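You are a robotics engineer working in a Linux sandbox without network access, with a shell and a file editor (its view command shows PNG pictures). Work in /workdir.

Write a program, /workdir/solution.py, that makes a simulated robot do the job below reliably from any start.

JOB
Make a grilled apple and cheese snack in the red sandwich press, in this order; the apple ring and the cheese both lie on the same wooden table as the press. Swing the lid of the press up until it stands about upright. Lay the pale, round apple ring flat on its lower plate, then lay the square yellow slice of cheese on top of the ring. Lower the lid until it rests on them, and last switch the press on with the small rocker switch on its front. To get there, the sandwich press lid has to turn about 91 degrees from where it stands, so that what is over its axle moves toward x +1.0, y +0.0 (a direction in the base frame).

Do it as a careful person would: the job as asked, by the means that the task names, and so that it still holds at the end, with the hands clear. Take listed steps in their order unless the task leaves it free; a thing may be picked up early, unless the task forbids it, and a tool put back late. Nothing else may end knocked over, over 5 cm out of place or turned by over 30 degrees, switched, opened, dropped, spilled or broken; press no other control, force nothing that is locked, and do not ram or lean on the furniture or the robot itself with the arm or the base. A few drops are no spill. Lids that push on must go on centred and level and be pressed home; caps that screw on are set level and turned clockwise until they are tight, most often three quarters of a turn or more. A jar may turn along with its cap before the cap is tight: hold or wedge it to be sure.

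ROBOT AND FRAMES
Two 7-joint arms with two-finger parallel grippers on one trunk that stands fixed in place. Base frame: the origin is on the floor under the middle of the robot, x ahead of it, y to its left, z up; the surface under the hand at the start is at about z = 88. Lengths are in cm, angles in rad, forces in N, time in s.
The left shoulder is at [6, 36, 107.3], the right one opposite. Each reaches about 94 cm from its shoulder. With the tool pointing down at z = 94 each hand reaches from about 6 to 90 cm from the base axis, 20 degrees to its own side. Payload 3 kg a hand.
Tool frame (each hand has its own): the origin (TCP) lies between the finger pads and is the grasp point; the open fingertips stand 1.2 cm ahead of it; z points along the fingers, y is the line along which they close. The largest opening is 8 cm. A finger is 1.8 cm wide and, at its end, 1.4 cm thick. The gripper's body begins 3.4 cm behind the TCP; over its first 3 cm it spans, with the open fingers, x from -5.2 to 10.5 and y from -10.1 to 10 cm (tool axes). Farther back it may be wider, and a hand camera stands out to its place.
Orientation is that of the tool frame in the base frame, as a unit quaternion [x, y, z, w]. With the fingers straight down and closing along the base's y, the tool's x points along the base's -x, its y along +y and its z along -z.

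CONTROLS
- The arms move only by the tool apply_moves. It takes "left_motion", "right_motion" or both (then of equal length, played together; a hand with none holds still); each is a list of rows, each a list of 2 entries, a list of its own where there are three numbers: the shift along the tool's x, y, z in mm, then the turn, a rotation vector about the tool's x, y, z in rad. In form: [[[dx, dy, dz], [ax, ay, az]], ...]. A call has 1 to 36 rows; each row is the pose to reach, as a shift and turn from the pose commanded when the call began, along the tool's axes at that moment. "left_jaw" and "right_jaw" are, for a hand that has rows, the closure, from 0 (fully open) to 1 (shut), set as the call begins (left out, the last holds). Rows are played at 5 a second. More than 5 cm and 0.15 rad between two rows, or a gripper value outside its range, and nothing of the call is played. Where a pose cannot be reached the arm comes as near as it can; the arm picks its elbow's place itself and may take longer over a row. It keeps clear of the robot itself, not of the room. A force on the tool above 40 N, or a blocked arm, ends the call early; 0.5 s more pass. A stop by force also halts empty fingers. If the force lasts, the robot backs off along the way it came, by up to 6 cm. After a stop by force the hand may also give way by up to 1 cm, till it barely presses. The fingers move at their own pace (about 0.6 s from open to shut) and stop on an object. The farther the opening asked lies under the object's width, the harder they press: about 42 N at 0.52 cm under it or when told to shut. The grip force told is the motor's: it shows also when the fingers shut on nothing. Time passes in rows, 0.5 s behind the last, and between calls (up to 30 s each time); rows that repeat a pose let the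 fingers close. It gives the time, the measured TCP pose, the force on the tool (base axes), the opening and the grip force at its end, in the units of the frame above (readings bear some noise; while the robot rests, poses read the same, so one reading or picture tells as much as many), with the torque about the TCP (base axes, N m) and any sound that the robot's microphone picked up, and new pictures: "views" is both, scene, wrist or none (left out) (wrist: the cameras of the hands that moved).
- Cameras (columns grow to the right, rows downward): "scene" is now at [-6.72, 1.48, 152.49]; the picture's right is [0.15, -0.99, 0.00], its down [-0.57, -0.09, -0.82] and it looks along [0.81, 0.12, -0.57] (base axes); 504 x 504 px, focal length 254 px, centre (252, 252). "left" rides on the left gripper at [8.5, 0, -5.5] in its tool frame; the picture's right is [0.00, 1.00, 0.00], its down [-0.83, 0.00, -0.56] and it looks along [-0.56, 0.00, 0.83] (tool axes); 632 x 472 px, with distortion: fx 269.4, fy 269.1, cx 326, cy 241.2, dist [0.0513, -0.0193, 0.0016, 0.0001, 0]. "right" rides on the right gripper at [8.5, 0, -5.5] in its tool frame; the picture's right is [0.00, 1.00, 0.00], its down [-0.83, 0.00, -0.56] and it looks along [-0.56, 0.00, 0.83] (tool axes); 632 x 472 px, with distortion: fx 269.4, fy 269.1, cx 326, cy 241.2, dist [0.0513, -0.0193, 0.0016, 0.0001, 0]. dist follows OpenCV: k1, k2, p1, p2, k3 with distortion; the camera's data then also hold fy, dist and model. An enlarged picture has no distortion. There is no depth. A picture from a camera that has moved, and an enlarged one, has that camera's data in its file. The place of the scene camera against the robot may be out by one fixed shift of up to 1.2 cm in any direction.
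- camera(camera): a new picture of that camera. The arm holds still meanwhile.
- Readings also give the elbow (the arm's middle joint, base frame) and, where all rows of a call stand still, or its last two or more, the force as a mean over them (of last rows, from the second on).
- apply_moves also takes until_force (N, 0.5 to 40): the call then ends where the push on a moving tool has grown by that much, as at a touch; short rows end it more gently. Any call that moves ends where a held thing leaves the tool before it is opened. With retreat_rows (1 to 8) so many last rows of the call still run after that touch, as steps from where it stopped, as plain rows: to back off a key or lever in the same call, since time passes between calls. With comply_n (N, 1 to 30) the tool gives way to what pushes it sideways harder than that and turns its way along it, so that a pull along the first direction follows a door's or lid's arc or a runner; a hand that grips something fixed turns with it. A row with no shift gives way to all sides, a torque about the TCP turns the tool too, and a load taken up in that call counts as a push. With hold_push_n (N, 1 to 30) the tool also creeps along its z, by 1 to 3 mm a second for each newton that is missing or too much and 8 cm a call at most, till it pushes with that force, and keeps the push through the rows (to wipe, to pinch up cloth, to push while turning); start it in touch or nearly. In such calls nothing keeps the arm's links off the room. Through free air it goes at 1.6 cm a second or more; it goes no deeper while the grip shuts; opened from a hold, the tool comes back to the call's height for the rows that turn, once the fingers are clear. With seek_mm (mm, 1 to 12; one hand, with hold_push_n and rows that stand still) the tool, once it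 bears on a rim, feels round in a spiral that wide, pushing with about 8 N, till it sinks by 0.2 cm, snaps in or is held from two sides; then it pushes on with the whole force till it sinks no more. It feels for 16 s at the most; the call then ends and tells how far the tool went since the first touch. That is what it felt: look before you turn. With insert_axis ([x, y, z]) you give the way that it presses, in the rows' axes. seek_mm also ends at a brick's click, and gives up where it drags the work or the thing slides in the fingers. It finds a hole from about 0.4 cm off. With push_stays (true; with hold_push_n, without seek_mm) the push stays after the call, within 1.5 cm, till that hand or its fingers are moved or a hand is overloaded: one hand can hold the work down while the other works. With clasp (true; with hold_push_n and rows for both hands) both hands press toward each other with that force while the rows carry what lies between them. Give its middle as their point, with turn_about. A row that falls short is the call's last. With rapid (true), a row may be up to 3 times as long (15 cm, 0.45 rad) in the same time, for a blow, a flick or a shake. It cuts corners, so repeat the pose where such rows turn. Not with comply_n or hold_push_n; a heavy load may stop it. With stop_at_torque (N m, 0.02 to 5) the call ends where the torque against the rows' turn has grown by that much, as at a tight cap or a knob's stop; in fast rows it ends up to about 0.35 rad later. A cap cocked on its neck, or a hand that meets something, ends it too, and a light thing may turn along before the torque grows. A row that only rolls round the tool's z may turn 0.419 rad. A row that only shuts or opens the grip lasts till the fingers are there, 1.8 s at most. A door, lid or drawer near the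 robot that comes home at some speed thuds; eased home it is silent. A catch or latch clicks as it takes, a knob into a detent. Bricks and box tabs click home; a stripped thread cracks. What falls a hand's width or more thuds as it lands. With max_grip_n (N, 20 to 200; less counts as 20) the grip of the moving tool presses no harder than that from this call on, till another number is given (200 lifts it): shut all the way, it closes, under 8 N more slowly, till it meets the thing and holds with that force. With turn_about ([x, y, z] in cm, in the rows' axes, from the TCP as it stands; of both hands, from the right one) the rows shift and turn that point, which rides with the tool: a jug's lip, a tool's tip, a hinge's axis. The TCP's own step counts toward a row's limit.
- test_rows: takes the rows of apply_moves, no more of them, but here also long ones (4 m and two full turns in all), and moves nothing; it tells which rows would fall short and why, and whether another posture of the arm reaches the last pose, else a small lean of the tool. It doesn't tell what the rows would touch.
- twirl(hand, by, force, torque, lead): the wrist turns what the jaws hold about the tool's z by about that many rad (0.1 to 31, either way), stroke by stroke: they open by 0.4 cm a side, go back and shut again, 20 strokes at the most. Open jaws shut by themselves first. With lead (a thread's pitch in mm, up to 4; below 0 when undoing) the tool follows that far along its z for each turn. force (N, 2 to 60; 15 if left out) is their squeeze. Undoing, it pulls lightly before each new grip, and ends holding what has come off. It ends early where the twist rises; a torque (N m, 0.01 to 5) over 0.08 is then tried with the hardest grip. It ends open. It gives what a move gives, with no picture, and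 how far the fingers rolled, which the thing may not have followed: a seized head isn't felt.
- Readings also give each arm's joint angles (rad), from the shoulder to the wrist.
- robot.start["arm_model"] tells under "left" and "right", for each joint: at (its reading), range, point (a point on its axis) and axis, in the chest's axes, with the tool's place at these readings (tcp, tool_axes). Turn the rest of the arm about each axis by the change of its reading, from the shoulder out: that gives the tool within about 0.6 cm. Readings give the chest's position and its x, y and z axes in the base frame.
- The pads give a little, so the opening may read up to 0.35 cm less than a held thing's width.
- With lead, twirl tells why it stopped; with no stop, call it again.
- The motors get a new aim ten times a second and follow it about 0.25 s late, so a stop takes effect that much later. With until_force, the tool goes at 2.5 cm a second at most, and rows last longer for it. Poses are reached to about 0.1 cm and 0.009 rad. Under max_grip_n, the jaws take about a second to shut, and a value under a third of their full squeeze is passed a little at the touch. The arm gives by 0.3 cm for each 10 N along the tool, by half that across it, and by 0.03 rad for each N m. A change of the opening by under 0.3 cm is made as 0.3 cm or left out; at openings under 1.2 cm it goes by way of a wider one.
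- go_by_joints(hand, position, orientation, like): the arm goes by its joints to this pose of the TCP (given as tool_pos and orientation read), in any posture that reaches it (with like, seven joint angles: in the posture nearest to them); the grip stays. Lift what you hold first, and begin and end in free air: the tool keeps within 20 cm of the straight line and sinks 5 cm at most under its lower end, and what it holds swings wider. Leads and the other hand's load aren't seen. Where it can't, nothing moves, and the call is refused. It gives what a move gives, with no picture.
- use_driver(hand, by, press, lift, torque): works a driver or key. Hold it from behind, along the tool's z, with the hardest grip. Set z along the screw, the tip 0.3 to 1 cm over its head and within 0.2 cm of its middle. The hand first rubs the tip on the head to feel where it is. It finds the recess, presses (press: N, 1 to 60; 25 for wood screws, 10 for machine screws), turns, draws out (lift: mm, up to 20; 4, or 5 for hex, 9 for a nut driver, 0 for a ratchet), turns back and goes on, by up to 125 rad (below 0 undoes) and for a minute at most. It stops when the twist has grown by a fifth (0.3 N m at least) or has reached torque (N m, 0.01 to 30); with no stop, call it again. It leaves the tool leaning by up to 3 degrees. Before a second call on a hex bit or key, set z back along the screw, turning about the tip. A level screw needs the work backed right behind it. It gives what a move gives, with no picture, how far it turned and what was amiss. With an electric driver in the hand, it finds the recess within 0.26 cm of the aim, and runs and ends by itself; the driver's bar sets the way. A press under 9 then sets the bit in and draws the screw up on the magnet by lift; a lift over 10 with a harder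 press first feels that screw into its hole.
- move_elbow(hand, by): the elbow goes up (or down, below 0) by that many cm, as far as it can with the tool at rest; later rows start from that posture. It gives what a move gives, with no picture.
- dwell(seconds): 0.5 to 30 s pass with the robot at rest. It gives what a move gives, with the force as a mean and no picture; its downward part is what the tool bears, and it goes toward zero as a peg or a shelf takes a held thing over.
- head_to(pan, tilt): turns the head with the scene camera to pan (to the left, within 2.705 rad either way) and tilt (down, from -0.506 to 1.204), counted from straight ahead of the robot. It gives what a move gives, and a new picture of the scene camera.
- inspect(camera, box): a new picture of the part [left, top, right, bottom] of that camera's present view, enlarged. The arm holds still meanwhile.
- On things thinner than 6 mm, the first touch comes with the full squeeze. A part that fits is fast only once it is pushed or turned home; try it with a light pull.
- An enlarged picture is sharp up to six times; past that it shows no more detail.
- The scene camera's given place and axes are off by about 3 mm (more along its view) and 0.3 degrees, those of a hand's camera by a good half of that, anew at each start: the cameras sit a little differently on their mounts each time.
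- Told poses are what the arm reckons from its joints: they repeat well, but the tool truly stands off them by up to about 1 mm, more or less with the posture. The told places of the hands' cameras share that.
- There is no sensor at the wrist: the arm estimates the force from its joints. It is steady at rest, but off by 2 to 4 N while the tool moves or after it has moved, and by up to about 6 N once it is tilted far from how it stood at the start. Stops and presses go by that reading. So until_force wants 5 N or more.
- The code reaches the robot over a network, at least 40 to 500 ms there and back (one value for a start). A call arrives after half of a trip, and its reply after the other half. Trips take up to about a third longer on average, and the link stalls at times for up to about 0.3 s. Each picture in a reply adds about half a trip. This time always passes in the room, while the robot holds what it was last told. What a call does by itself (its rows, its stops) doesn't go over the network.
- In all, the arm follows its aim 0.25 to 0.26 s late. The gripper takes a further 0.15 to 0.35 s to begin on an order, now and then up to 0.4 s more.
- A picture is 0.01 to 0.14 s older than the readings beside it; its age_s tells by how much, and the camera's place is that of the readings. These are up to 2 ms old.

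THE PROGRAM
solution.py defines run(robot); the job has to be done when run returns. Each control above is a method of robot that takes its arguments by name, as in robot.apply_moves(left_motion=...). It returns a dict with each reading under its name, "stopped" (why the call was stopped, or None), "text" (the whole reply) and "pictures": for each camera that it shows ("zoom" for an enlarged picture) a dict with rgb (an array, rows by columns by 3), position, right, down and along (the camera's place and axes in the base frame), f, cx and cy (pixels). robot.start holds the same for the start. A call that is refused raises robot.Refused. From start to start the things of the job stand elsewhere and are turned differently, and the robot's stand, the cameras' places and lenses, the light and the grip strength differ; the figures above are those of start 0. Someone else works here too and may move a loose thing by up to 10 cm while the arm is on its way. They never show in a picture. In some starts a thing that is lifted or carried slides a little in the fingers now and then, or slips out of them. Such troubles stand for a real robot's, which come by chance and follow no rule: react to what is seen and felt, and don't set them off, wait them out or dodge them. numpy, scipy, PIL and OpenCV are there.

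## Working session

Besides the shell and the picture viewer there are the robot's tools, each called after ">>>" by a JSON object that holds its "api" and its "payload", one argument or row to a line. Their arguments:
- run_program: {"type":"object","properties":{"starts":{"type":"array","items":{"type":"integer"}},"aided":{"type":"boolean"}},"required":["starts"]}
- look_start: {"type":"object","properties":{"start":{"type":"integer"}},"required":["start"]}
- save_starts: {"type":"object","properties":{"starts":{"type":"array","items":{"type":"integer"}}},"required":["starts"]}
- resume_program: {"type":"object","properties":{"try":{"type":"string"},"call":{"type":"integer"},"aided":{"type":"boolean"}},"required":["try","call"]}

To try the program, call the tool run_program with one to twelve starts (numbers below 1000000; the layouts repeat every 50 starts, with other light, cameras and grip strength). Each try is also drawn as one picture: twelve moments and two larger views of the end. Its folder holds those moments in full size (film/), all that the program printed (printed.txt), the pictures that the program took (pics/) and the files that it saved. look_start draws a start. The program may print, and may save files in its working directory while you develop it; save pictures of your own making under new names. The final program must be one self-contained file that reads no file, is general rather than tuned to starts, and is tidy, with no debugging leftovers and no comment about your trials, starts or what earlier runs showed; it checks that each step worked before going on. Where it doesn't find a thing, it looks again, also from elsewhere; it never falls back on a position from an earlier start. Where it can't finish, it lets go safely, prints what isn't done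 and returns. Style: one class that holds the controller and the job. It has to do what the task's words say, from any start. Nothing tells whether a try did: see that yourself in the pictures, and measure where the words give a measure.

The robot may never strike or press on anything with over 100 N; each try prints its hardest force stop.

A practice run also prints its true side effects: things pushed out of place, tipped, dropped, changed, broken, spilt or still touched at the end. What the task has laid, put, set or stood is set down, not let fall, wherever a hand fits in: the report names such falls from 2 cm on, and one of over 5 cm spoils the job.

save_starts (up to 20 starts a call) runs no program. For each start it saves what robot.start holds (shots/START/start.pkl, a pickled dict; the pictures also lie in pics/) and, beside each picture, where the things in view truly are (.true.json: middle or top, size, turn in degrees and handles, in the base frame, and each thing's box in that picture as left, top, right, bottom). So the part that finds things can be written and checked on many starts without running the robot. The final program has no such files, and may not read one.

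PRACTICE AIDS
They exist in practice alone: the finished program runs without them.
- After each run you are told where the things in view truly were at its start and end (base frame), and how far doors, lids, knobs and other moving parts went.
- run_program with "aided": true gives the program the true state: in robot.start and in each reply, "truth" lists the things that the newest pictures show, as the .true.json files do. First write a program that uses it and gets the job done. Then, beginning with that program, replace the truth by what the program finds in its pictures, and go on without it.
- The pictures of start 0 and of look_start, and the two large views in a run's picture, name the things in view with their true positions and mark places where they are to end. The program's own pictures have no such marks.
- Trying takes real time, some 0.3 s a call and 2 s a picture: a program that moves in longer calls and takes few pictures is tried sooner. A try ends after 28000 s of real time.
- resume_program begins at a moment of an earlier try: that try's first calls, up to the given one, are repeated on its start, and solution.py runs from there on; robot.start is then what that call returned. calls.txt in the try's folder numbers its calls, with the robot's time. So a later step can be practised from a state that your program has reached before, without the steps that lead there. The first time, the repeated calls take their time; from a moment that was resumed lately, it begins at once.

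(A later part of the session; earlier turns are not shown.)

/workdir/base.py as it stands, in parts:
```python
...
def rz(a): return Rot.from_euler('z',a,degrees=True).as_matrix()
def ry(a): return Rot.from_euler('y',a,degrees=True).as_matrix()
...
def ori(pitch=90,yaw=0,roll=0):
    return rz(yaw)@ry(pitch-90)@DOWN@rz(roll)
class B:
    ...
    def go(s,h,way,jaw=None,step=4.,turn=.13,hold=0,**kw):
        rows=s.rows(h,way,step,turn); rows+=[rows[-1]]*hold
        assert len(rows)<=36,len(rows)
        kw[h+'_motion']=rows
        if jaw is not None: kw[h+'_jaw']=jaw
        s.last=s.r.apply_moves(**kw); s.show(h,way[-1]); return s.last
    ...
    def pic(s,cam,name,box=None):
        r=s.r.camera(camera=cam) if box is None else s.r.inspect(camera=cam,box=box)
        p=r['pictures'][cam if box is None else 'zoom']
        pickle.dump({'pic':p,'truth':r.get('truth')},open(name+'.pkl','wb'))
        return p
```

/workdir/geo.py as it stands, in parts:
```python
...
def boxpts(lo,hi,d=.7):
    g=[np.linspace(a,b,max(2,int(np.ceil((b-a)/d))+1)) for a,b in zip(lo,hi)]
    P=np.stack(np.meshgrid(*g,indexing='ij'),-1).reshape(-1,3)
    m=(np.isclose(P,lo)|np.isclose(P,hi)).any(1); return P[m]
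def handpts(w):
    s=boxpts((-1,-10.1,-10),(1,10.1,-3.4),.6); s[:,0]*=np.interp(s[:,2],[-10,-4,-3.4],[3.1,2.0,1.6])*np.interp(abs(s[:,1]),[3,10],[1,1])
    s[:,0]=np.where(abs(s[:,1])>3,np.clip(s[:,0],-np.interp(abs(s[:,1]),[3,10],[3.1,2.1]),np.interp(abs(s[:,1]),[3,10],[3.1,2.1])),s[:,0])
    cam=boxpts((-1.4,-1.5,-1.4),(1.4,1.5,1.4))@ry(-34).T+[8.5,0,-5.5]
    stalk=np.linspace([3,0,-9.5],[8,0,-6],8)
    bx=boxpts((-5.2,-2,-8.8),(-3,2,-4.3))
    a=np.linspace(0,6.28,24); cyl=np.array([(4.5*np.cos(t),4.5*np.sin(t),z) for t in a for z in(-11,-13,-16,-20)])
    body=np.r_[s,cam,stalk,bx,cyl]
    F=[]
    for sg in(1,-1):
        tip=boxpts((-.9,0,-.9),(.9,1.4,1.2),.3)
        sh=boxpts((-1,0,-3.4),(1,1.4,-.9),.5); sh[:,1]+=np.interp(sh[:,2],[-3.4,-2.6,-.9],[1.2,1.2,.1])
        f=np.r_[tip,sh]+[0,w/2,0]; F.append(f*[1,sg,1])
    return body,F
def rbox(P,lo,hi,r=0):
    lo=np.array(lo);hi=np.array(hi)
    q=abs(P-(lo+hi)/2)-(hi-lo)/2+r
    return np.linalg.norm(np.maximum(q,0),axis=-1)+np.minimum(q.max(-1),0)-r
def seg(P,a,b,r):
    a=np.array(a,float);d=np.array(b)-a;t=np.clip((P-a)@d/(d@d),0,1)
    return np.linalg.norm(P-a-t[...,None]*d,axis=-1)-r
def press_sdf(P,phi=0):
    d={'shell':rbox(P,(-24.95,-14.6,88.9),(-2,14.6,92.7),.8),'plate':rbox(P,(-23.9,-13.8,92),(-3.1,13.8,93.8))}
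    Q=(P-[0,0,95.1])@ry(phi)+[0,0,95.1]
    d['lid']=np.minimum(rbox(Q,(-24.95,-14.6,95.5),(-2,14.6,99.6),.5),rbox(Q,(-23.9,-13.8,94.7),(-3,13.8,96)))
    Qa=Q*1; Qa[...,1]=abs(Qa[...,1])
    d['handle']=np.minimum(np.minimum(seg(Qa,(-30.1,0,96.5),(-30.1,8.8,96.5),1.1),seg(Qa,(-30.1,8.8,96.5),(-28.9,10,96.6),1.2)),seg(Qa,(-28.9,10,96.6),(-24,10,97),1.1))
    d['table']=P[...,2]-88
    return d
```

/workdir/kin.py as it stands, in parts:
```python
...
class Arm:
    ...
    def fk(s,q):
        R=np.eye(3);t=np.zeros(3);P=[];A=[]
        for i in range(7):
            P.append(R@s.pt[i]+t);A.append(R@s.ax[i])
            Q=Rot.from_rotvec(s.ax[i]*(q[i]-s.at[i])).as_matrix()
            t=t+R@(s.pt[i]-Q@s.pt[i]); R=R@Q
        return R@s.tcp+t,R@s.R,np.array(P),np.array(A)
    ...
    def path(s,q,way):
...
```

View /workdir/v/a.png

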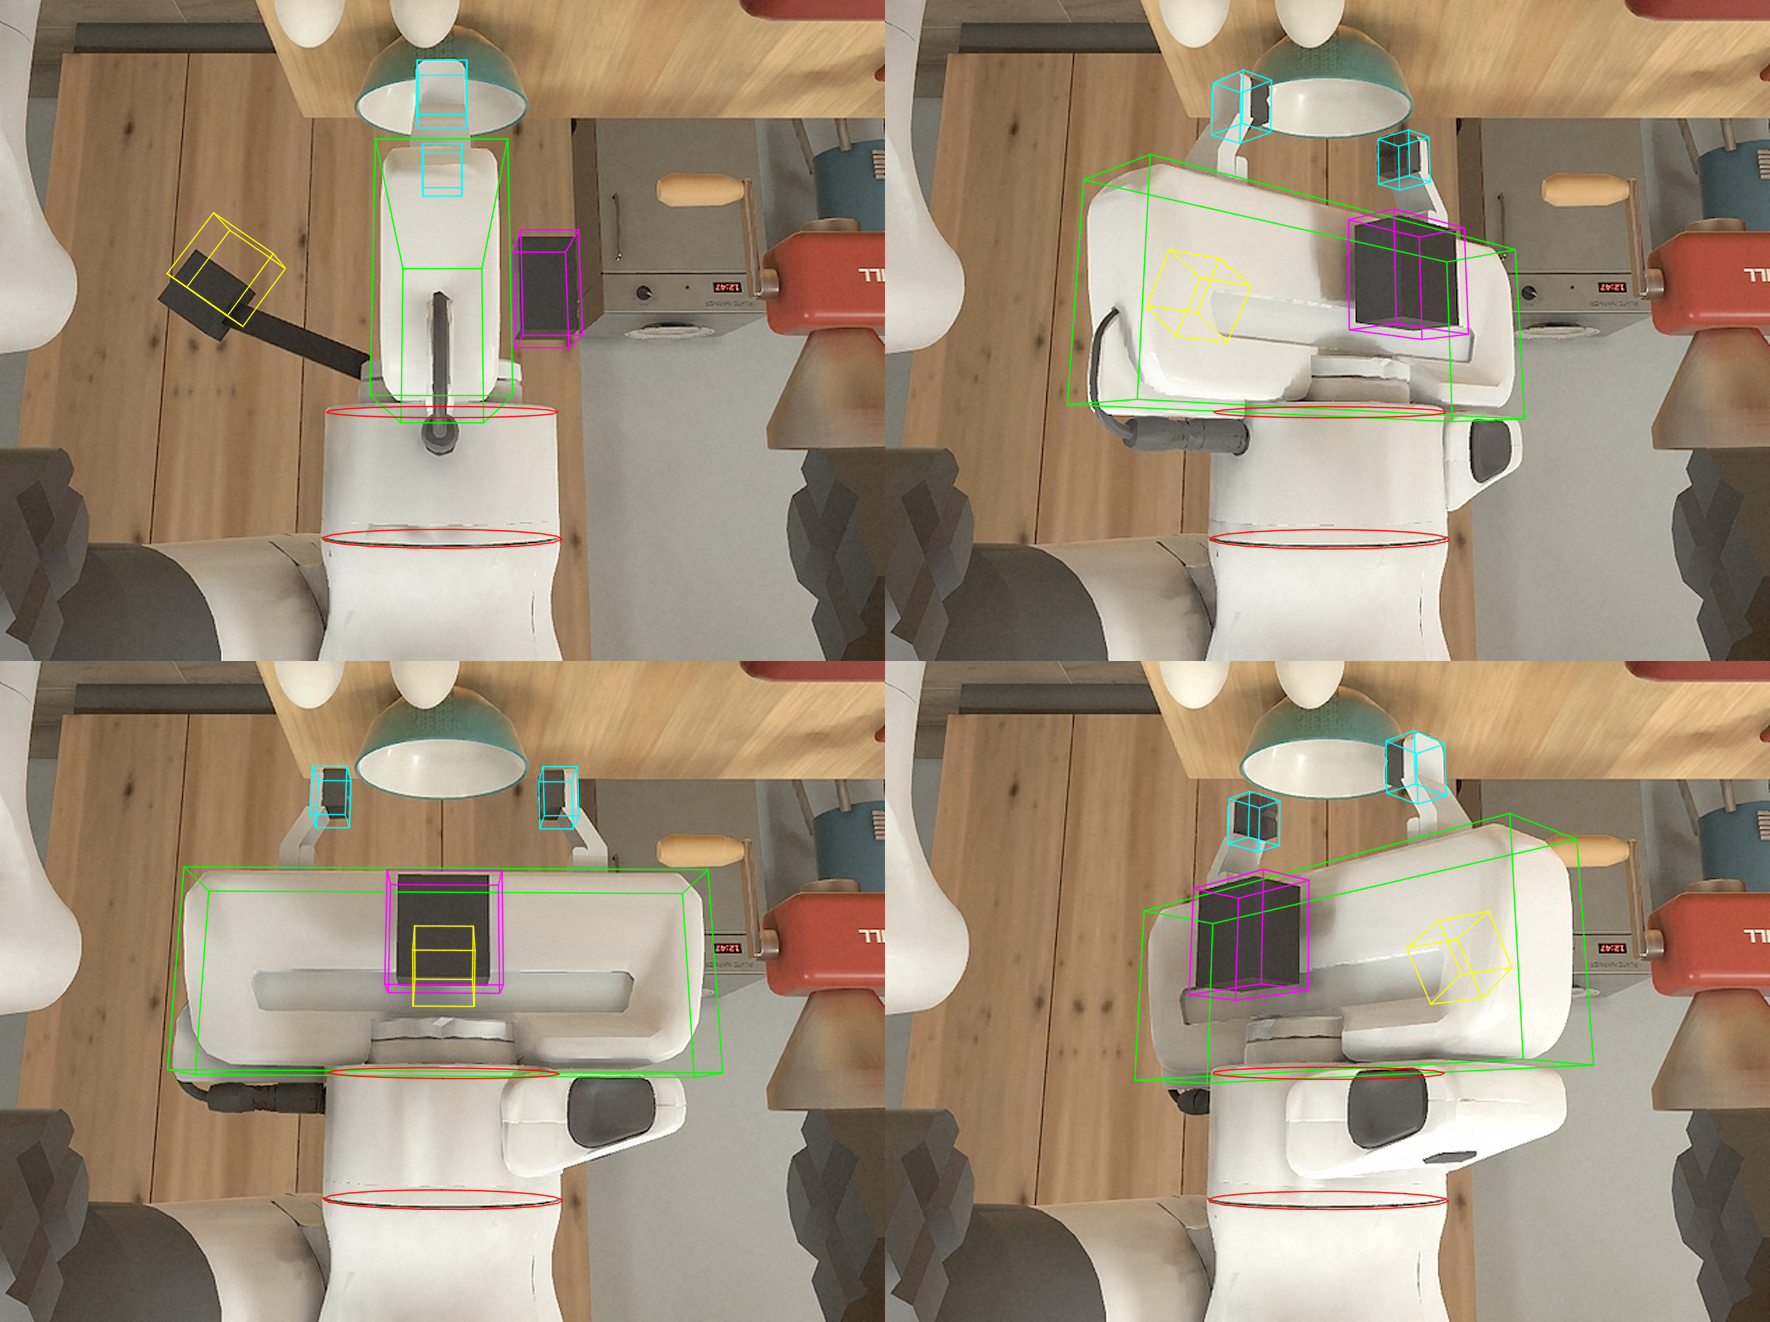

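View /workdir/v/b.png

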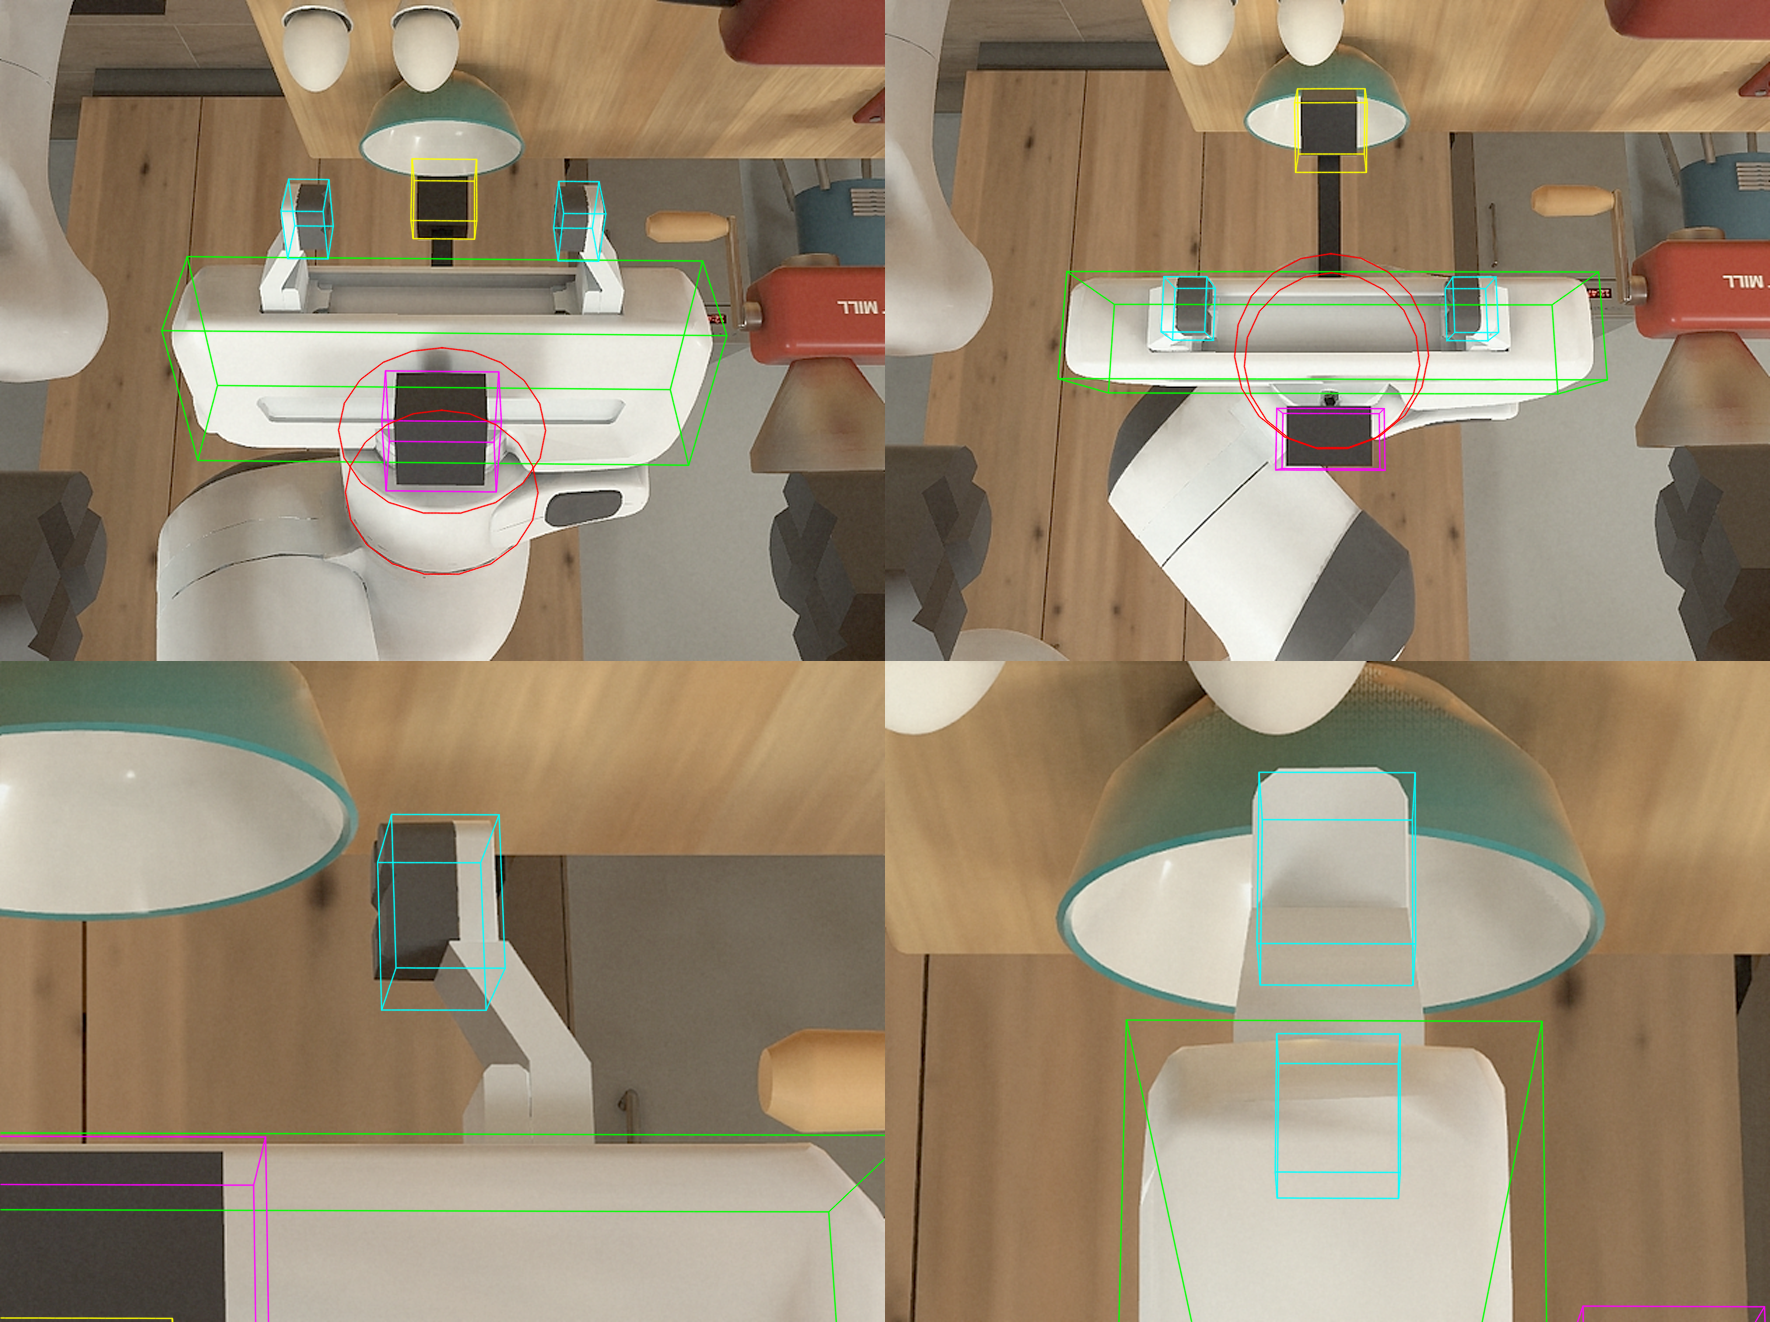

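```bash
cd /workdir; python3 - <<'E'
s=open('geo.py').read()
a=s.index('def handpts'); b=s.index('def rbox')
s=s[:a]+'''def handpts(w):
    s=boxpts((-1,-10.1,-10),(1,10.1,-3.45),.5)
    th=np.minimum(np.interp(s[:,2],[-10,-4,-3.45],[3.15,1.85,1.5]),np.interp(abs(s[:,1]),[3,10],[3.15,1.85]))
    s[:,0]*=th; s[:,1]*=np.interp(s[:,2],[-4.3,-3.45],[1,.95])
    cam=boxpts((-1.2,-1.2,-2.3),(1.2,1.2,0),.5)@ry(-34).T+[8.5,0,-5.5]
    stalk=np.concatenate([np.linspace([3,y,z],[8.5,y,z+2.7],12) for y in(-.5,.5) for z in(-9.3,-10.3)])
    bx=boxpts((-5.2,-1.6,-8),(-3.2,1.6,-4.4),.5)
    a=np.linspace(0,6.28,32); cyl=np.array([(4.4*np.cos(t),4.4*np.sin(t),z) for t in a for z in(-11,-12,-13,-14.5,-16,-18,-20)])
    grip=boxpts((-2.8,-9,-14.5),(2.8,-3,-11)); cab=boxpts((-.7,4,-12.7),(.7,10.1,-10))
    body=np.r_[s,cam,stalk,bx,cyl,grip,cab]
    F=[]
    for sg in(1,-1):
        tip=boxpts((-.9,0,-.6),(.9,1.4,1.2),.3); tip[:,0]*=np.interp(tip[:,2],[.9,1.2],[1,.75])
        sh=boxpts((-1,0,-3.4),(1,1.4,-.6),.4); sh[:,1]+=np.interp(sh[:,2],[-3.4,-2.2,-.6],[1.25,1.25,.15])
        f=np.r_[tip,sh]+[0,w/2,0]; F.append(f*[1,sg,1])
    return body,F
'''+s[b:]
s=s.replace("rbox(Q,(-24.95,-14.6,95.5),(-2,14.6,99.6),.5)","rbox(Q,(-24.95,-14.6,95.5),(-2,14.6,99.6),1.0)")
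open('geo.py','w').write(s)
E
cat > t4.py <<'E'
from geo import *
from scipy.optimize import minimize
import pickle
def place(R,F,k,w,zc=90.15):
    tip=(F[k] if w else np.r_[F[0],F[1]]); f=tip@R.T
    ft=f[tip[:,2]>-.5]; wt=np.exp((ft[:,0]-ft[:,0].max())/.06)
    ext=wt@ft/wt.sum(); ext[0]=ft[:,0].max()
    return np.array([-25.5,-11,zc])-ext,f
def clear(v,w,k,H,full=False,phi=3):
    body,F=H; R=ori(*v); t,f=place(R,F,k,w)
    P=body@R.T+t
    if w: P=np.r_[P,F[1-k]@R.T+t]
    d={a:b.min() for a,b in press_sdf(P,phi).items()}
    df={a:b.min() for a,b in press_sdf(f+t,phi).items()}
    c=min(min(d.values()),df['table']+.8,df['handle'],df['shell']+1.2)
    return (c,d,df,t) if full else c
if __name__=='__main__':
  rng=np.random.default_rng(0)
  for w,k in((0,0),(8,0),(8,1)):
    H=handpts(w); Hs=(H[0][::5],H[1])
    C=[(clear(v,w,k,Hs),tuple(v)) for v in rng.uniform([5,-90,0],[85,120,360],(6000,3))]
    C.sort(reverse=True); out=[]
    for c,v in C[:25]:
        r=minimize(lambda v:-clear(v,w,k,H),v,method='Nelder-Mead',options=dict(initial_simplex=np.r_[[v],v+4*np.eye(3)],maxfev=120))
        if not any(np.abs(r.x-o[1]).max()<6 for o in out): out.append((-r.fun,r.x))
    for c,v in sorted(out,key=lambda o:-o[0])[:8]:
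        c,d,df,t=clear(v,w,k,H,True); print(w,k,v.round(0),round(c,2),{a:round(float(b),1) for a,b in d.items()},round(df['table'],2),t.round(1))
    print()
E
time python3 t4.py
```

```text
0 0 [ 39.  67. 179.] 1.01 {'shell': 1.1, 'plate': 1.0, 'lid': 1.0, 'handle': 1.0, 'table': 1.0} 1.03 [-27.3 -11.6  90.3]
0 0 [ 38.  66. 166.] 0.93 {'shell': 1.2, 'plate': 0.9, 'lid': 1.0, 'handle': 0.9, 'table': 0.9} 0.98 [-27.2 -11.5  90.5]
0 0 [ 37.  45. 181.] 0.77 {'shell': 1.9, 'plate': 2.4, 'lid': 0.8, 'handle': 0.8, 'table': 0.8} 1.03 [-27.5 -10.9  90.3]
0 0 [ 37.  29. 180.] 0.76 {'shell': 2.7, 'plate': 3.2, 'lid': 0.8, 'handle': 0.8, 'table': 0.8} 1.02 [-27.4 -10.5  90.3]
0 0 [ 50.  55. 169.] 0.76 {'shell': 1.5, 'plate': 0.9, 'lid': 0.8, 'handle': 0.8, 'table': 2.4} 0.9 [-27.4 -11.4  90.4]
0 0 [ 37.  18. 180.] 0.73 {'shell': 3.3, 'plate': 3.9, 'lid': 0.7, 'handle': 0.8, 'table': 0.7} 1.03 [-27.2 -10.2  90.3]
0 0 [ 36.   2. 181.] 0.69 {'shell': 4.0, 'plate': 4.8, 'lid': 0.7, 'handle': 0.7, 'table': 0.7} 1.02 [-26.9 -10.7  90.3]

8 0 [ 35.  53. 199.] 1.66 {'shell': 1.7, 'plate': 2.5, 'lid': 1.8, 'handle': 1.7, 'table': 1.7} 0.95 [-30.   -8.   91.6]
8 0 [ 47.  54. 188.] 1.42 {'shell': 1.4, 'plate': 1.5, 'lid': 1.7, 'handle': 1.4, 'table': 1.9} 1.04 [-30.3  -8.4  90.9]

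8 1 [ 32.  -8. 160.] 1.35 {'shell': 4.2, 'plate': 4.9, 'lid': 1.4, 'handle': 1.4, 'table': 1.4} 0.79 [-26.7 -15.3  91.6]
8 1 [ 37.  34. 150.] 1.32 {'shell': 1.3, 'plate': 1.3, 'lid': 1.3, 'handle': 1.5, 'table': 1.3} 0.83 [-23.4 -14.   92.2]
8 1 [ 33.   6. 160.] 1.29 {'shell': 3.8, 'plate': 4.1, 'lid': 1.3, 'handle': 1.6, 'table': 1.3} 0.7 [-25.7 -15.1  91.5]
8 1 [ 32.  22. 160.] 1.24 {'shell': 2.8, 'plate': 3.3, 'lid': 1.2, 'handle': 1.9, 'table': 1.2} 0.71 [-24.6 -14.9  91.5]

real	0m44.044s
user	0m41.095s
sys	0m0.191s
```

```bash
cd /workdir; cat > t5.py <<'E'
from geo import *
from kin import *
from t4 import place
import sys
def links(a,q):
    p,R,P,A=a.fk(q); W=P[4]; C=[]
    C.append((W-5*A[5],W+5*A[5],5.5)); 
    for s in(1,-1): C.append((W+s*8*A[5],W+s*8*A[5]+(P[3]-W)*.3,4.5))
    C.append((W,P[3],6)); C.append((W,p-20.7*R[:,2],5)); C.append((p-15*R[:,2],p-24*R[:,2],4.6))
    return C
def envd(X,o):
    Y=X-o
    d=dict(table=Y[:,2]-88+np.where(Y[:,0]<-54,99,0),egg=np.minimum(seg(Y,(-40.4,-23,88),(-40.4,-23,94.8),2.3),seg(Y,(-47.4,-23,88),(-47.4,-23,94.8),2.3)),
      plate=rbox(Y,(-51.4,9,80),(-33.4,27,90.4)),bowl=rbox(Y,(-46.4,-49,80),(-32.4,-35,94)))
    return d
if __name__=='__main__':
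 H=handpts(8)
 for h,k,v in [('left',1,(32,-8,160)),('left',1,(33,6,160)),('right',1,(32,22,160)),('right',1,(33,6,160)),('right',0,(35,53,199)),('right',0,(47,54,188))]:
  print(h,k,v)
  for px,py in[(74.4,-5),(74.4,5),(79.4,10),(84.4,-5),(84.4,5)]:
    a=Arm(h); o=np.array([px,py,0]); R=ori(*v); t,f=place(R,H[1],k,8); t=t+o
    out=a.path(a.at,[((42,py+(5 if h=='left' else -15),115),ori(90,0,0)),((42,py-5,115),ori(90,0,80)),(t+[-8,0,15],ori(75,v[1],v[2])),(t+[-8,0,12],R),(t+[-6,0,2],R),(t,R)])
    q,e=out[-1]; m={}
    for a0,a1,r in links(a,q):
        for n,d in envd(np.linspace(a0,a1,10),o).items(): m[n]=min(m.get(n,99),round(float(d.min()-r),1))
    hd={n:round(float(d.min()),1) for n,d in envd(H[0]@R.T+t,o).items()}
    print('  ',px,py,q.round(2),round(e,2),(a.fk(q)[2][4]-o).round(0),m,'hand egg',hd['egg'])
E
python3 t5.py
```

```text
left 1 (32, -8, 160)
   74.4 -5 [ 0.77  0.56  0.31  1.87 -1.73  0.85 -0.57] 0.0 [-40.  -6. 107.] {'table': 6.9, 'egg': 3.7, 'plate': 10.6, 'bowl': 17.5} hand egg 2.8
   74.4 5 [ 0.63  0.37  0.32  2.17 -1.88  0.77 -0.42] 0.0 [-40.  -7. 108.] {'table': 6.9, 'egg': 3.7, 'plate': 11.9, 'bowl': 17.5} hand egg 2.8
   79.4 10 [ 0.58  0.35  0.22  2.17 -2.01  0.65 -0.38] 0.0 [-40.  -8. 108.] {'table': 6.9, 'egg': 3.7, 'plate': 12.3, 'bowl': 17.5} hand egg 2.8
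   84.4 -5 [ 0.75  0.69  0.18  1.64 -1.71  0.7  -0.7 ] 0.0 [-41.  -6. 106.] {'table': 6.9, 'egg': 3.7, 'plate': 9.6, 'bowl': 17.5} hand egg 2.8
   84.4 5 [ 0.7   0.5   0.09  1.92 -1.9   0.59 -0.5 ] 0.0 [-40.  -7. 107.] {'table': 6.9, 'egg': 3.7, 'plate': 11.2, 'bowl': 17.5} hand egg 2.8
left 1 (33, 6, 160)
   74.4 -5 [ 0.83  0.62  0.3   1.76 -1.51  1.03 -0.59] 0.0 [-41. -10. 107.] {'table': 7.0, 'egg': 1.5, 'plate': 12.9, 'bowl': 14.8} hand egg 1.8
   74.4 5 [ 0.71  0.42  0.29  2.09 -1.62  0.92 -0.47] 0.0 [-40. -10. 108.] {'table': 7.0, 'egg': 1.5, 'plate': 14.3, 'bowl': 14.8} hand egg 1.8
   79.4 10 [ 0.65  0.39  0.19  2.12 -1.71  0.8  -0.46] 0.0 [-40. -10. 108.] {'table': 7.0, 'egg': 1.5, 'plate': 14.4, 'bowl': 14.8} hand egg 1.8
   84.4 -5 [ 0.8   0.76  0.19  1.53 -1.49  0.91 -0.74] 0.0 [-42.  -9. 106.] {'table': 7.0, 'egg': 1.5, 'plate': 11.7, 'bowl': 14.8} hand egg 1.8
   84.4 5 [ 0.74  0.55  0.1   1.86 -1.61  0.78 -0.58] 0.0 [-41. -10. 107.] {'table': 7.0, 'egg': 1.5, 'plate': 13.5, 'bowl': 14.8} hand egg 1.8
right 1 (32, 22, 160)
   74.4 -5 [-0.95 -1.3   1.74  2.76  2.72  0.88  1.26] 0.0 [-44. -13. 102.] {'table': 2.8, 'egg': -0.2, 'plate': 18.4, 'bowl': 10.9} hand egg 0.2
   74.4 5 [-0.76 -1.73  1.83  2.61  2.63  0.83  1.85] 0.0 [-46. -16.  98.] {'table': 0.1, 'egg': -5.4, 'plate': 18.6, 'bowl': 9.0} hand egg 0.2
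   79.4 10 [-0.95 -1.65  1.77  2.38  2.56  0.73  1.81] 0.0 [-46. -16.  98.] {'table': 0.2, 'egg': -4.9, 'plate': 18.6, 'bowl': 9.5} hand egg 0.2
   84.4 -5 [-1.4  -0.9   1.8   2.44  2.63  0.74  0.87] 0.0 [-42. -13. 105.] {'table': 6.1, 'egg': -0.2, 'plate': 18.2, 'bowl': 10.9} hand egg 0.2
   84.4 5 [-1.12 -1.73  1.74  2.36  2.63  0.89  1.74] 0.01 [-46. -15.  99.] {'table': 0.3, 'egg': -4.1, 'plate': 18.7, 'bowl': 10.2} hand egg 0.2
right 1 (33, 6, 160)
   74.4 -5 [-0.85 -1.44  1.83  2.7   2.6   0.59  1.74] 0.0 [-46. -10.  99.] {'table': 0.8, 'egg': 1.5, 'plate': 14.3, 'bowl': 14.8} hand egg 1.8
   74.4 5 [-0.82 -1.41  1.86  2.5   2.4   0.37  1.97] 0.0 [-47. -11.  98.] {'table': 0.3, 'egg': -0.1, 'plate': 13.8, 'bowl': 14.1} hand egg 1.8
   79.4 10 [-1.01 -1.36  1.87  2.27  2.3   0.28  1.99] 0.0 [-47. -11.  98.] {'table': 0.3, 'egg': -0.4, 'plate': 13.7, 'bowl': 13.9} hand egg 1.8
   84.4 -5 [-1.13 -1.73  1.79  2.48  2.55  0.79  1.9 ] 0.01 [-47. -10.  98.] {'table': 0.4, 'egg': 0.7, 'plate': 13.3, 'bowl': 14.8} hand egg 1.8
   84.4 5 [-1.16 -1.39  1.84  2.25  2.42  0.41  1.81] 0.0 [-46. -10.  99.] {'table': 0.5, 'egg': 1.5, 'plate': 14.3, 'bowl': 14.8} hand egg 1.8
right 0 (35, 53, 199)
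   74.4 -5 [-0.88 -1.05  1.57  2.84  2.45  1.21  1.54] 0.0 [-46. -15. 106.] {'table': 7.4, 'egg': 1.0, 'plate': 22.4, 'bowl': 11.4} hand egg 1.3
   74.4 5 [-0.87 -0.7   1.68  2.6   2.5   0.78  1.38] 0.0 [-45. -15. 107.] {'table': 7.6, 'egg': 1.0, 'plate': 22.2, 'bowl': 11.4} hand egg 1.3
   79.4 10 [-1.06 -0.84  1.82  2.39  2.46  0.79  1.54] 0.0 [-46. -15. 106.] {'table': 7.4, 'egg': 1.0, 'plate': 22.4, 'bowl': 11.4} hand egg 1.3
   84.4 -5 [-1.22 -1.4   1.66  2.59  2.53  1.48  1.73] 0.0 [-47. -16. 105.] {'table': 5.7, 'egg': -0.4, 'plate': 20.2, 'bowl': 11.4} hand egg 1.3
   84.4 5 [-1.2  -0.97  1.77  2.39  2.41  1.    1.58] 0.0 [-46. -15. 106.] {'table': 7.0, 'egg': 1.0, 'plate': 22.4, 'bowl': 11.4} hand egg 1.3
right 0 (47, 54, 188)
   74.4 -5 [-0.87 -1.24  1.57  2.8   2.24  1.28  1.58] 0.0 [-45. -14. 107.] {'table': 8.9, 'egg': 1.7, 'plate': 21.9, 'bowl': 14.3} hand egg 3.7
   74.4 5 [-0.8  -1.25  1.64  2.63  2.27  1.09  1.76] 0.0 [-46. -15. 106.] {'table': 7.8, 'egg': -0.3, 'plate': 22.4, 'bowl': 12.1} hand egg 3.7
   79.4 10 [-0.98 -1.19  1.71  2.39  2.21  1.    1.78] 0.0 [-46. -15. 106.] {'table': 7.7, 'egg': -0.5, 'plate': 22.4, 'bowl': 11.9} hand egg 3.7
   84.4 -5 [-1.33 -0.67  1.74  2.47  2.    0.88  1.29] 0.0 [-44. -13. 108.] {'table': 9.3, 'egg': 3.4, 'plate': 22.3, 'bowl': 14.4} hand egg 3.7
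   84.4 5 [-1.12 -1.48  1.64  2.4   2.31  1.32  1.82] 0.0 [-46. -15. 105.] {'table': 7.4, 'egg': -0.9, 'plate': 22.0, 'bowl': 11.4} hand egg 3.7
```

```bash
cd /workdir; cat > t6.py <<'E'
from geo import *
from t4 import place,clear
from t5 import envd
H=handpts(8)
for v in[(32,-8,160),(32,-12,160),(33,-15,161),(34,-12,162),(32,-20,160),(35,-15,163)]:
    c,d,df,t=clear(v,8,1,H,True); R=ori(*v)
    P=np.r_[H[0],H[1][0]]@R.T+t; f=H[1][1]@R.T+t
    best=[]
    for az in range(-40,41,10):
        for el in range(0,41,10):
            u=-(rz(az)@ry(el)@[1,0,0])
            m=min(min(min(x.min() for x in press_sdf(P+u*s,3).values()),envd(P+u*s,0)['egg'].min()) for s in(1,2,3,4,5,6,7,8))
            best.append((round(float(m),2),az,el))
    best.sort(reverse=True)
    print(v,round(c,2),{a:round(float(b),1) for a,b in d.items()},round(df['table'],2),t.round(2),'egg',envd(P,0)['egg'].min().round(1),best[:4])
    print('   phi 0,1.5,5:',[round(float(clear(v,8,1,H,phi=p)),2) for p in(0,1.5,5)],'contact (tool)',(R.T@(np.array([-25.5,-11,90.15])-t)).round(2))
    tip=H[1][1]; m=f[:,0]>f[:,0].max()-.25; print('   lead pts y',f[m,1].min().round(2),f[m,1].max().round(2),'z',f[m,2].min().round(2),f[m,2].max().round(2))
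E
python3 t6.py; tail -3 runs/005_start0/calls.txt; head -3 runs/005_start0/calls.txt
```

```text
(32, -8, 160) 1.28 {'shell': 4.2, 'plate': 4.9, 'lid': 1.4, 'handle': 1.4, 'table': 1.3} 0.79 [-26.68 -15.36  91.55] egg 2.8 [(1.69, 0, 30), (1.65, -10, 30), (1.62, -20, 20), (1.62, -30, 20)]
   phi 0,1.5,5: [0.3, 0.85, 0.89] contact (tool) [ 0.69 -4.52  1.22]
   lead pts y -11.62 -10.06 z 89.71 90.63
(32, -12, 160) 1.24 {'shell': 3.9, 'plate': 4.9, 'lid': 1.5, 'handle': 1.2, 'table': 1.3} 0.86 [-26.97 -15.51  91.62] egg 2.4 [(1.52, 0, 30), (1.52, -40, 10), (1.5, -30, 20), (1.49, -10, 30)]
   phi 0,1.5,5: [0.12, 0.66, 0.99] contact (tool) [ 0.69 -4.77  1.2 ]
   lead pts y -11.79 -10.3 z 89.78 90.7
(33, -15, 161) 0.99 {'shell': 3.5, 'plate': 4.6, 'lid': 1.4, 'handle': 1.0, 'table': 1.4} 0.92 [-27.26 -15.63  91.6 ] egg 2.1 [(1.36, -40, 10), (1.31, -30, 20), (1.3, 0, 30), (1.27, -10, 30)]
   phi 0,1.5,5: [-0.12, 0.42, 1.15] contact (tool) [ 0.71 -4.97  1.21]
   lead pts y -11.97 -10.48 z 89.83 90.73
(34, -12, 162) 0.95 {'shell': 3.7, 'plate': 4.8, 'lid': 1.2, 'handle': 1.0, 'table': 1.4} 0.9 [-27.02 -15.58  91.5 ] egg 2.3 [(1.31, -40, 10), (1.28, 0, 30), (1.27, -30, 20), (1.24, 10, 30)]
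   phi 0,1.5,5: [-0.16, 0.4, 0.93] contact (tool) [ 0.7  -4.81  1.2 ]
   lead pts y -11.83 -10.34 z 89.8 90.68
(32, -20, 160) 0.95 {'shell': 3.1, 'plate': 4.2, 'lid': 1.6, 'handle': 1.0, 'table': 1.4} 0.96 [-27.67 -15.64  91.72] egg 1.8 [(1.34, -40, 10), (1.29, -30, 20), (1.24, -10, 30), (1.21, -40, 20)]
   phi 0,1.5,5: [-0.18, 0.39, 1.08] contact (tool) [ 0.72 -5.16  1.21]
   lead pts y -12.1 -10.66 z 89.87 90.63
(35, -15, 163) 0.71 {'shell': 3.4, 'plate': 4.4, 'lid': 1.2, 'handle': 0.7, 'table': 1.5} 0.96 [-27.32 -15.69  91.47] egg 2.0 [(1.12, -40, 10), (1.07, -30, 20), (1.05, 0, 30), (1.03, -10, 30)]
   phi 0,1.5,5: [-0.4, 0.15, 0.88] contact (tool) [ 0.72 -5.    1.21]
   lead pts y -11.98 -10.53 z 89.84 90.7
66 120.7 s apply_moves
67 124.0 s apply_moves
68 124.1 s inspect
1 4.6 s apply_moves
2 4.8 s inspect
3 8.1 s apply_moves
```

```bash
cd /workdir; cat > ex5.py <<'E'
def run(robot):
    b=B(robot); px,py=84.4,5; o=np.array([px,py,0])
    def st(r): print([ (t['name'],t.get('now'),t['centre']) for t in r['truth'] if t['name'] in('sandwich press lid','sandwich press switch','sandwich press')])
    b.go('right',[((58,-23,125),ori(80,90)),((35,-38,135),ori())])
    R=ori(32,-8,160); z=R[:,2]; t=o+[-26.68,-15.36,91.55]; X=np.array([1.,0,0])
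    b.go('left',[((42,py+5,118),ori(90,0,80))],jaw=0)
    b.go('left',[(t-10*z+[0,0,10],R)])
    st(b.go('left',[(t-10*z-X,R)],views='both',hold=2))
    b.pic('left','z0',[200,100,450,330])
    st(b.go('left',[(t-5*z-X,R)],step=1,until_force=8,views='both',hold=2))
    st(b.go('left',[(t-1.2*X,R)],step=1,until_force=8,views='both',hold=2))
    for k in np.arange(-.6,.8,.15):
        r=b.go('left',[(t+k*X,R)],hold=3,views='wrist'); st(r)
        if r['stopped'] or np.linalg.norm(r['left_contact_force'])>22: break
    print(r['text'])
    st(b.go('left',[(t-1.2*X,R),(t-10*z-X,R)],step=1,views='both',hold=2))
    b.pic('left','z1',[200,100,450,330])
E
cat base.py ex5.py > solution.py
```

```text
(no output)
```

>>> {"api": "resume_program", "payload": {
  "try": "runs/005_start0",
  "call": 68,
  "aided": true
}}

```text
start 0: the program ran to its end; ended at 161 s after 19 calls; force stops 0; side effects: none; picture: runs/007_start0/film.png
truly, at the start (base frame, cm): sandwich press lid middle [70.3, 5.0, 97.3], turned to -0.0 degrees (shut 0.0, open 100.0); apple ring middle [52.8, 7.5, 88.3], turned 161.0 degrees; raclette cheese middle [43.3, -3.6, 88.4], turned 12.0 degrees; sandwich press switch middle [58.9, -6.0, 90.8], turned to -7.0 degrees (shut -7.0, open 7.0)
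truly, at the end (base frame, cm): sandwich press lid middle [71.2, 4.9, 98.1], turned to 3.1 degrees (shut 0.0, open 100.0); sandwich press switch middle [60.4, -6.7, 90.7], turned to 7.0 degrees (shut -7.0, open 7.0); white egg middle [44.0, -18.0, 94.2], turned -91.0 degrees; egg cup middle [44.0, -18.0, 90.2], turned -90.0 degrees; white egg middle [37.0, -18.0, 94.2], turned -91.0 degrees; egg cup middle [37.0, -18.0, 90.2], turned -90.0 degrees; top tin drawer middle [53.7, -20.0, 73.1], slid to 0.0 (shut 0.0, open 41.0); sandwich press middle [73.4, 5.0, 91.4], turned -87.0 degrees; baking bowl middle [45.0, -37.0, 91.0], turned 144.0 degrees; nut mill crank middle [66.6, -37.0, 102.5], turned to 0.0 degrees (shut 0.0, open 360.0); wafer plate middle [42.0, 23.0, 89.2], turned -90.0 degrees
truly, parts that move: sandwich press lid turns from 0 (shut) to 100 (open) degrees: -0 at the start, -0 to 100 on the way, 3.1 at the end; sandwich press switch turns from -7 (shut) to 7 (open) degrees: -7 at the start, -7 to 7 on the way, 7 at the end; top tin drawer slides from 0 (shut) to 410 (open) mm: 0 at the start, 0 to 0 on the way, 0 at the end; wafer iron dial turns from 0 (shut) to 60 (open) degrees: 0 at the start, 0 to 0 on the way, 0 at the end; middle tin drawer slides from 0 (shut) to 410 (open) mm: 0 at the start, 0 to 0 on the way, 0 at the end; nut mill crank turns from 0 (shut) to 360 (open) degrees: 0 at the start, 0 to 0 on the way, 0 at the end
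36  91.52] err [ 0.    0.   -0.03] 0.004 F [-14.6, -0.2, -1.8] T [-0.28, 0.14, 0.52] w 8.0 0.7 q [0.476, 0.531, 0.339, 1.927, -1.955, 0.675, -0.538] None 
[('sandwich press lid', 3.1, [70.7, 5.0, 98.1]), ('sandwich press switch', 7.0, [59.4, -6.3, 90.7]), ('sandwich press', None, [72.9, 5.0, 91.4])]
t=154.4 left [ 58.14 -10.4   91.6 ] err [-0.03 -0.04  0.05] 0.007 F [-15.4, 0.3, -1.4] T [-0.32, 0.03, 0.44] w 8.0 0.8 q [0.476, 0.532, 0.339, 1.922, -1.941, 0.675, -0.557] None 
[('sandwich press lid', 3.1, [70.8, 5.0, 98.1]), ('sandwich press switch', 7.0, [59.6, -6.3, 90.7]), ('sandwich press', None, [73.0, 5.0, 91.4])]
t=155.9 left [ 58.3  -10.37  91.51] err [-0.02 -0.01 -0.04] 0.005 F [-16.3, 0.3, -1.6] T [-0.25, -0.06, 0.48] w 8.0 0.4 q [0.476, 0.536, 0.337, 1.918, -1.955, 0.679, -0.538] None 
[('sandwich press lid', 3.1, [70.9, 5.0, 98.1]), ('sandwich press switch', 7.0, [59.7, -6.4, 90.7]), ('sandwich press', None, [73.0, 5.0, 91.4])]
t=157.4 left [ 58.91 -10.21  91.68] err [0.44 0.15 0.13] 0.005 F [-9.8, 0.6, -0.4] T [-0.16, -0.04, 0.29] w 7.98 0.4 q [0.469, 0.539, 0.333, 1.908, -1.957, 0.665, -0.55] None 
[('sandwich press lid', 3.1, [71.2, 4.9, 98.1]), ('sandwich press switch', 7.0, [60.4, -6.7, 90.7]), ('sandwich press', None, [73.4, 5.0, 91.4])]
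time: 157.4
left_tool_pos: [58.91, -10.21, 91.68]
left_orientation: [0.869, 0.09, 0.471, 0.119]
left_contact_force: [-9.8, 0.6, -0.4]
left_mean force: [-10.97, 0.31, -0.5]
left_torque: [-0.16, -0.04, 0.29]
left_grip_width: 7.98
left_grip_force: 0.4
left_joint angles: [0.469, 0.539, 0.333, 1.908, -1.957, 0.665, -0.55]
left_elbow: [25.19, 23.19, 130.41]
right_tool_pos: [35.0, -37.91, 135.06]
right_orientation: [0.001, 1.0, -0.001, 0.0]
right_contact_force: [-0.3, -1.2, -0.7]
right_mean force: [-0.29, -1.24, -0.64]
right_torque: [-0.07, -0.07, 0.02]
right_grip_width: 7.96
right_grip_force: 0.0
right_joint angles: [0.185, -0.712, -0.131, 1.977, -0.091, 1.871, 0.061]
right_elbow: [-8.01, -39.7, 136.6]
left joints allow a turn about the tool's z of: [3.142, -3.316]
chest position: [-0.03, -0.01, 107.29]
chest axes: [[1.0, 0.0, 0.0002], [0.0, 1.0, 0.0], [-0.0002, 0.0, 1.0]]
head pan, tilt: [0.152, 0.613]
t=161.1 left [48.64 -9.01 96.85] err [0.32 0.17 0.  ] 0.011 F [0.5, 0.4, 2.2] T [0.09, -0.07, -0.13] w 7.98 0.1 q [0.515, 0.246, 0.4, 2.204, -1.829, 0.71, -0.522] None 
[('sandwich press lid', 3.1, [71.2, 4.9, 98.1]), ('sandwich press switch', 7.0, [60.4, -6.7, 90.7]), ('sandwich press', None, [73.4, 5.0, 91.4])]
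```

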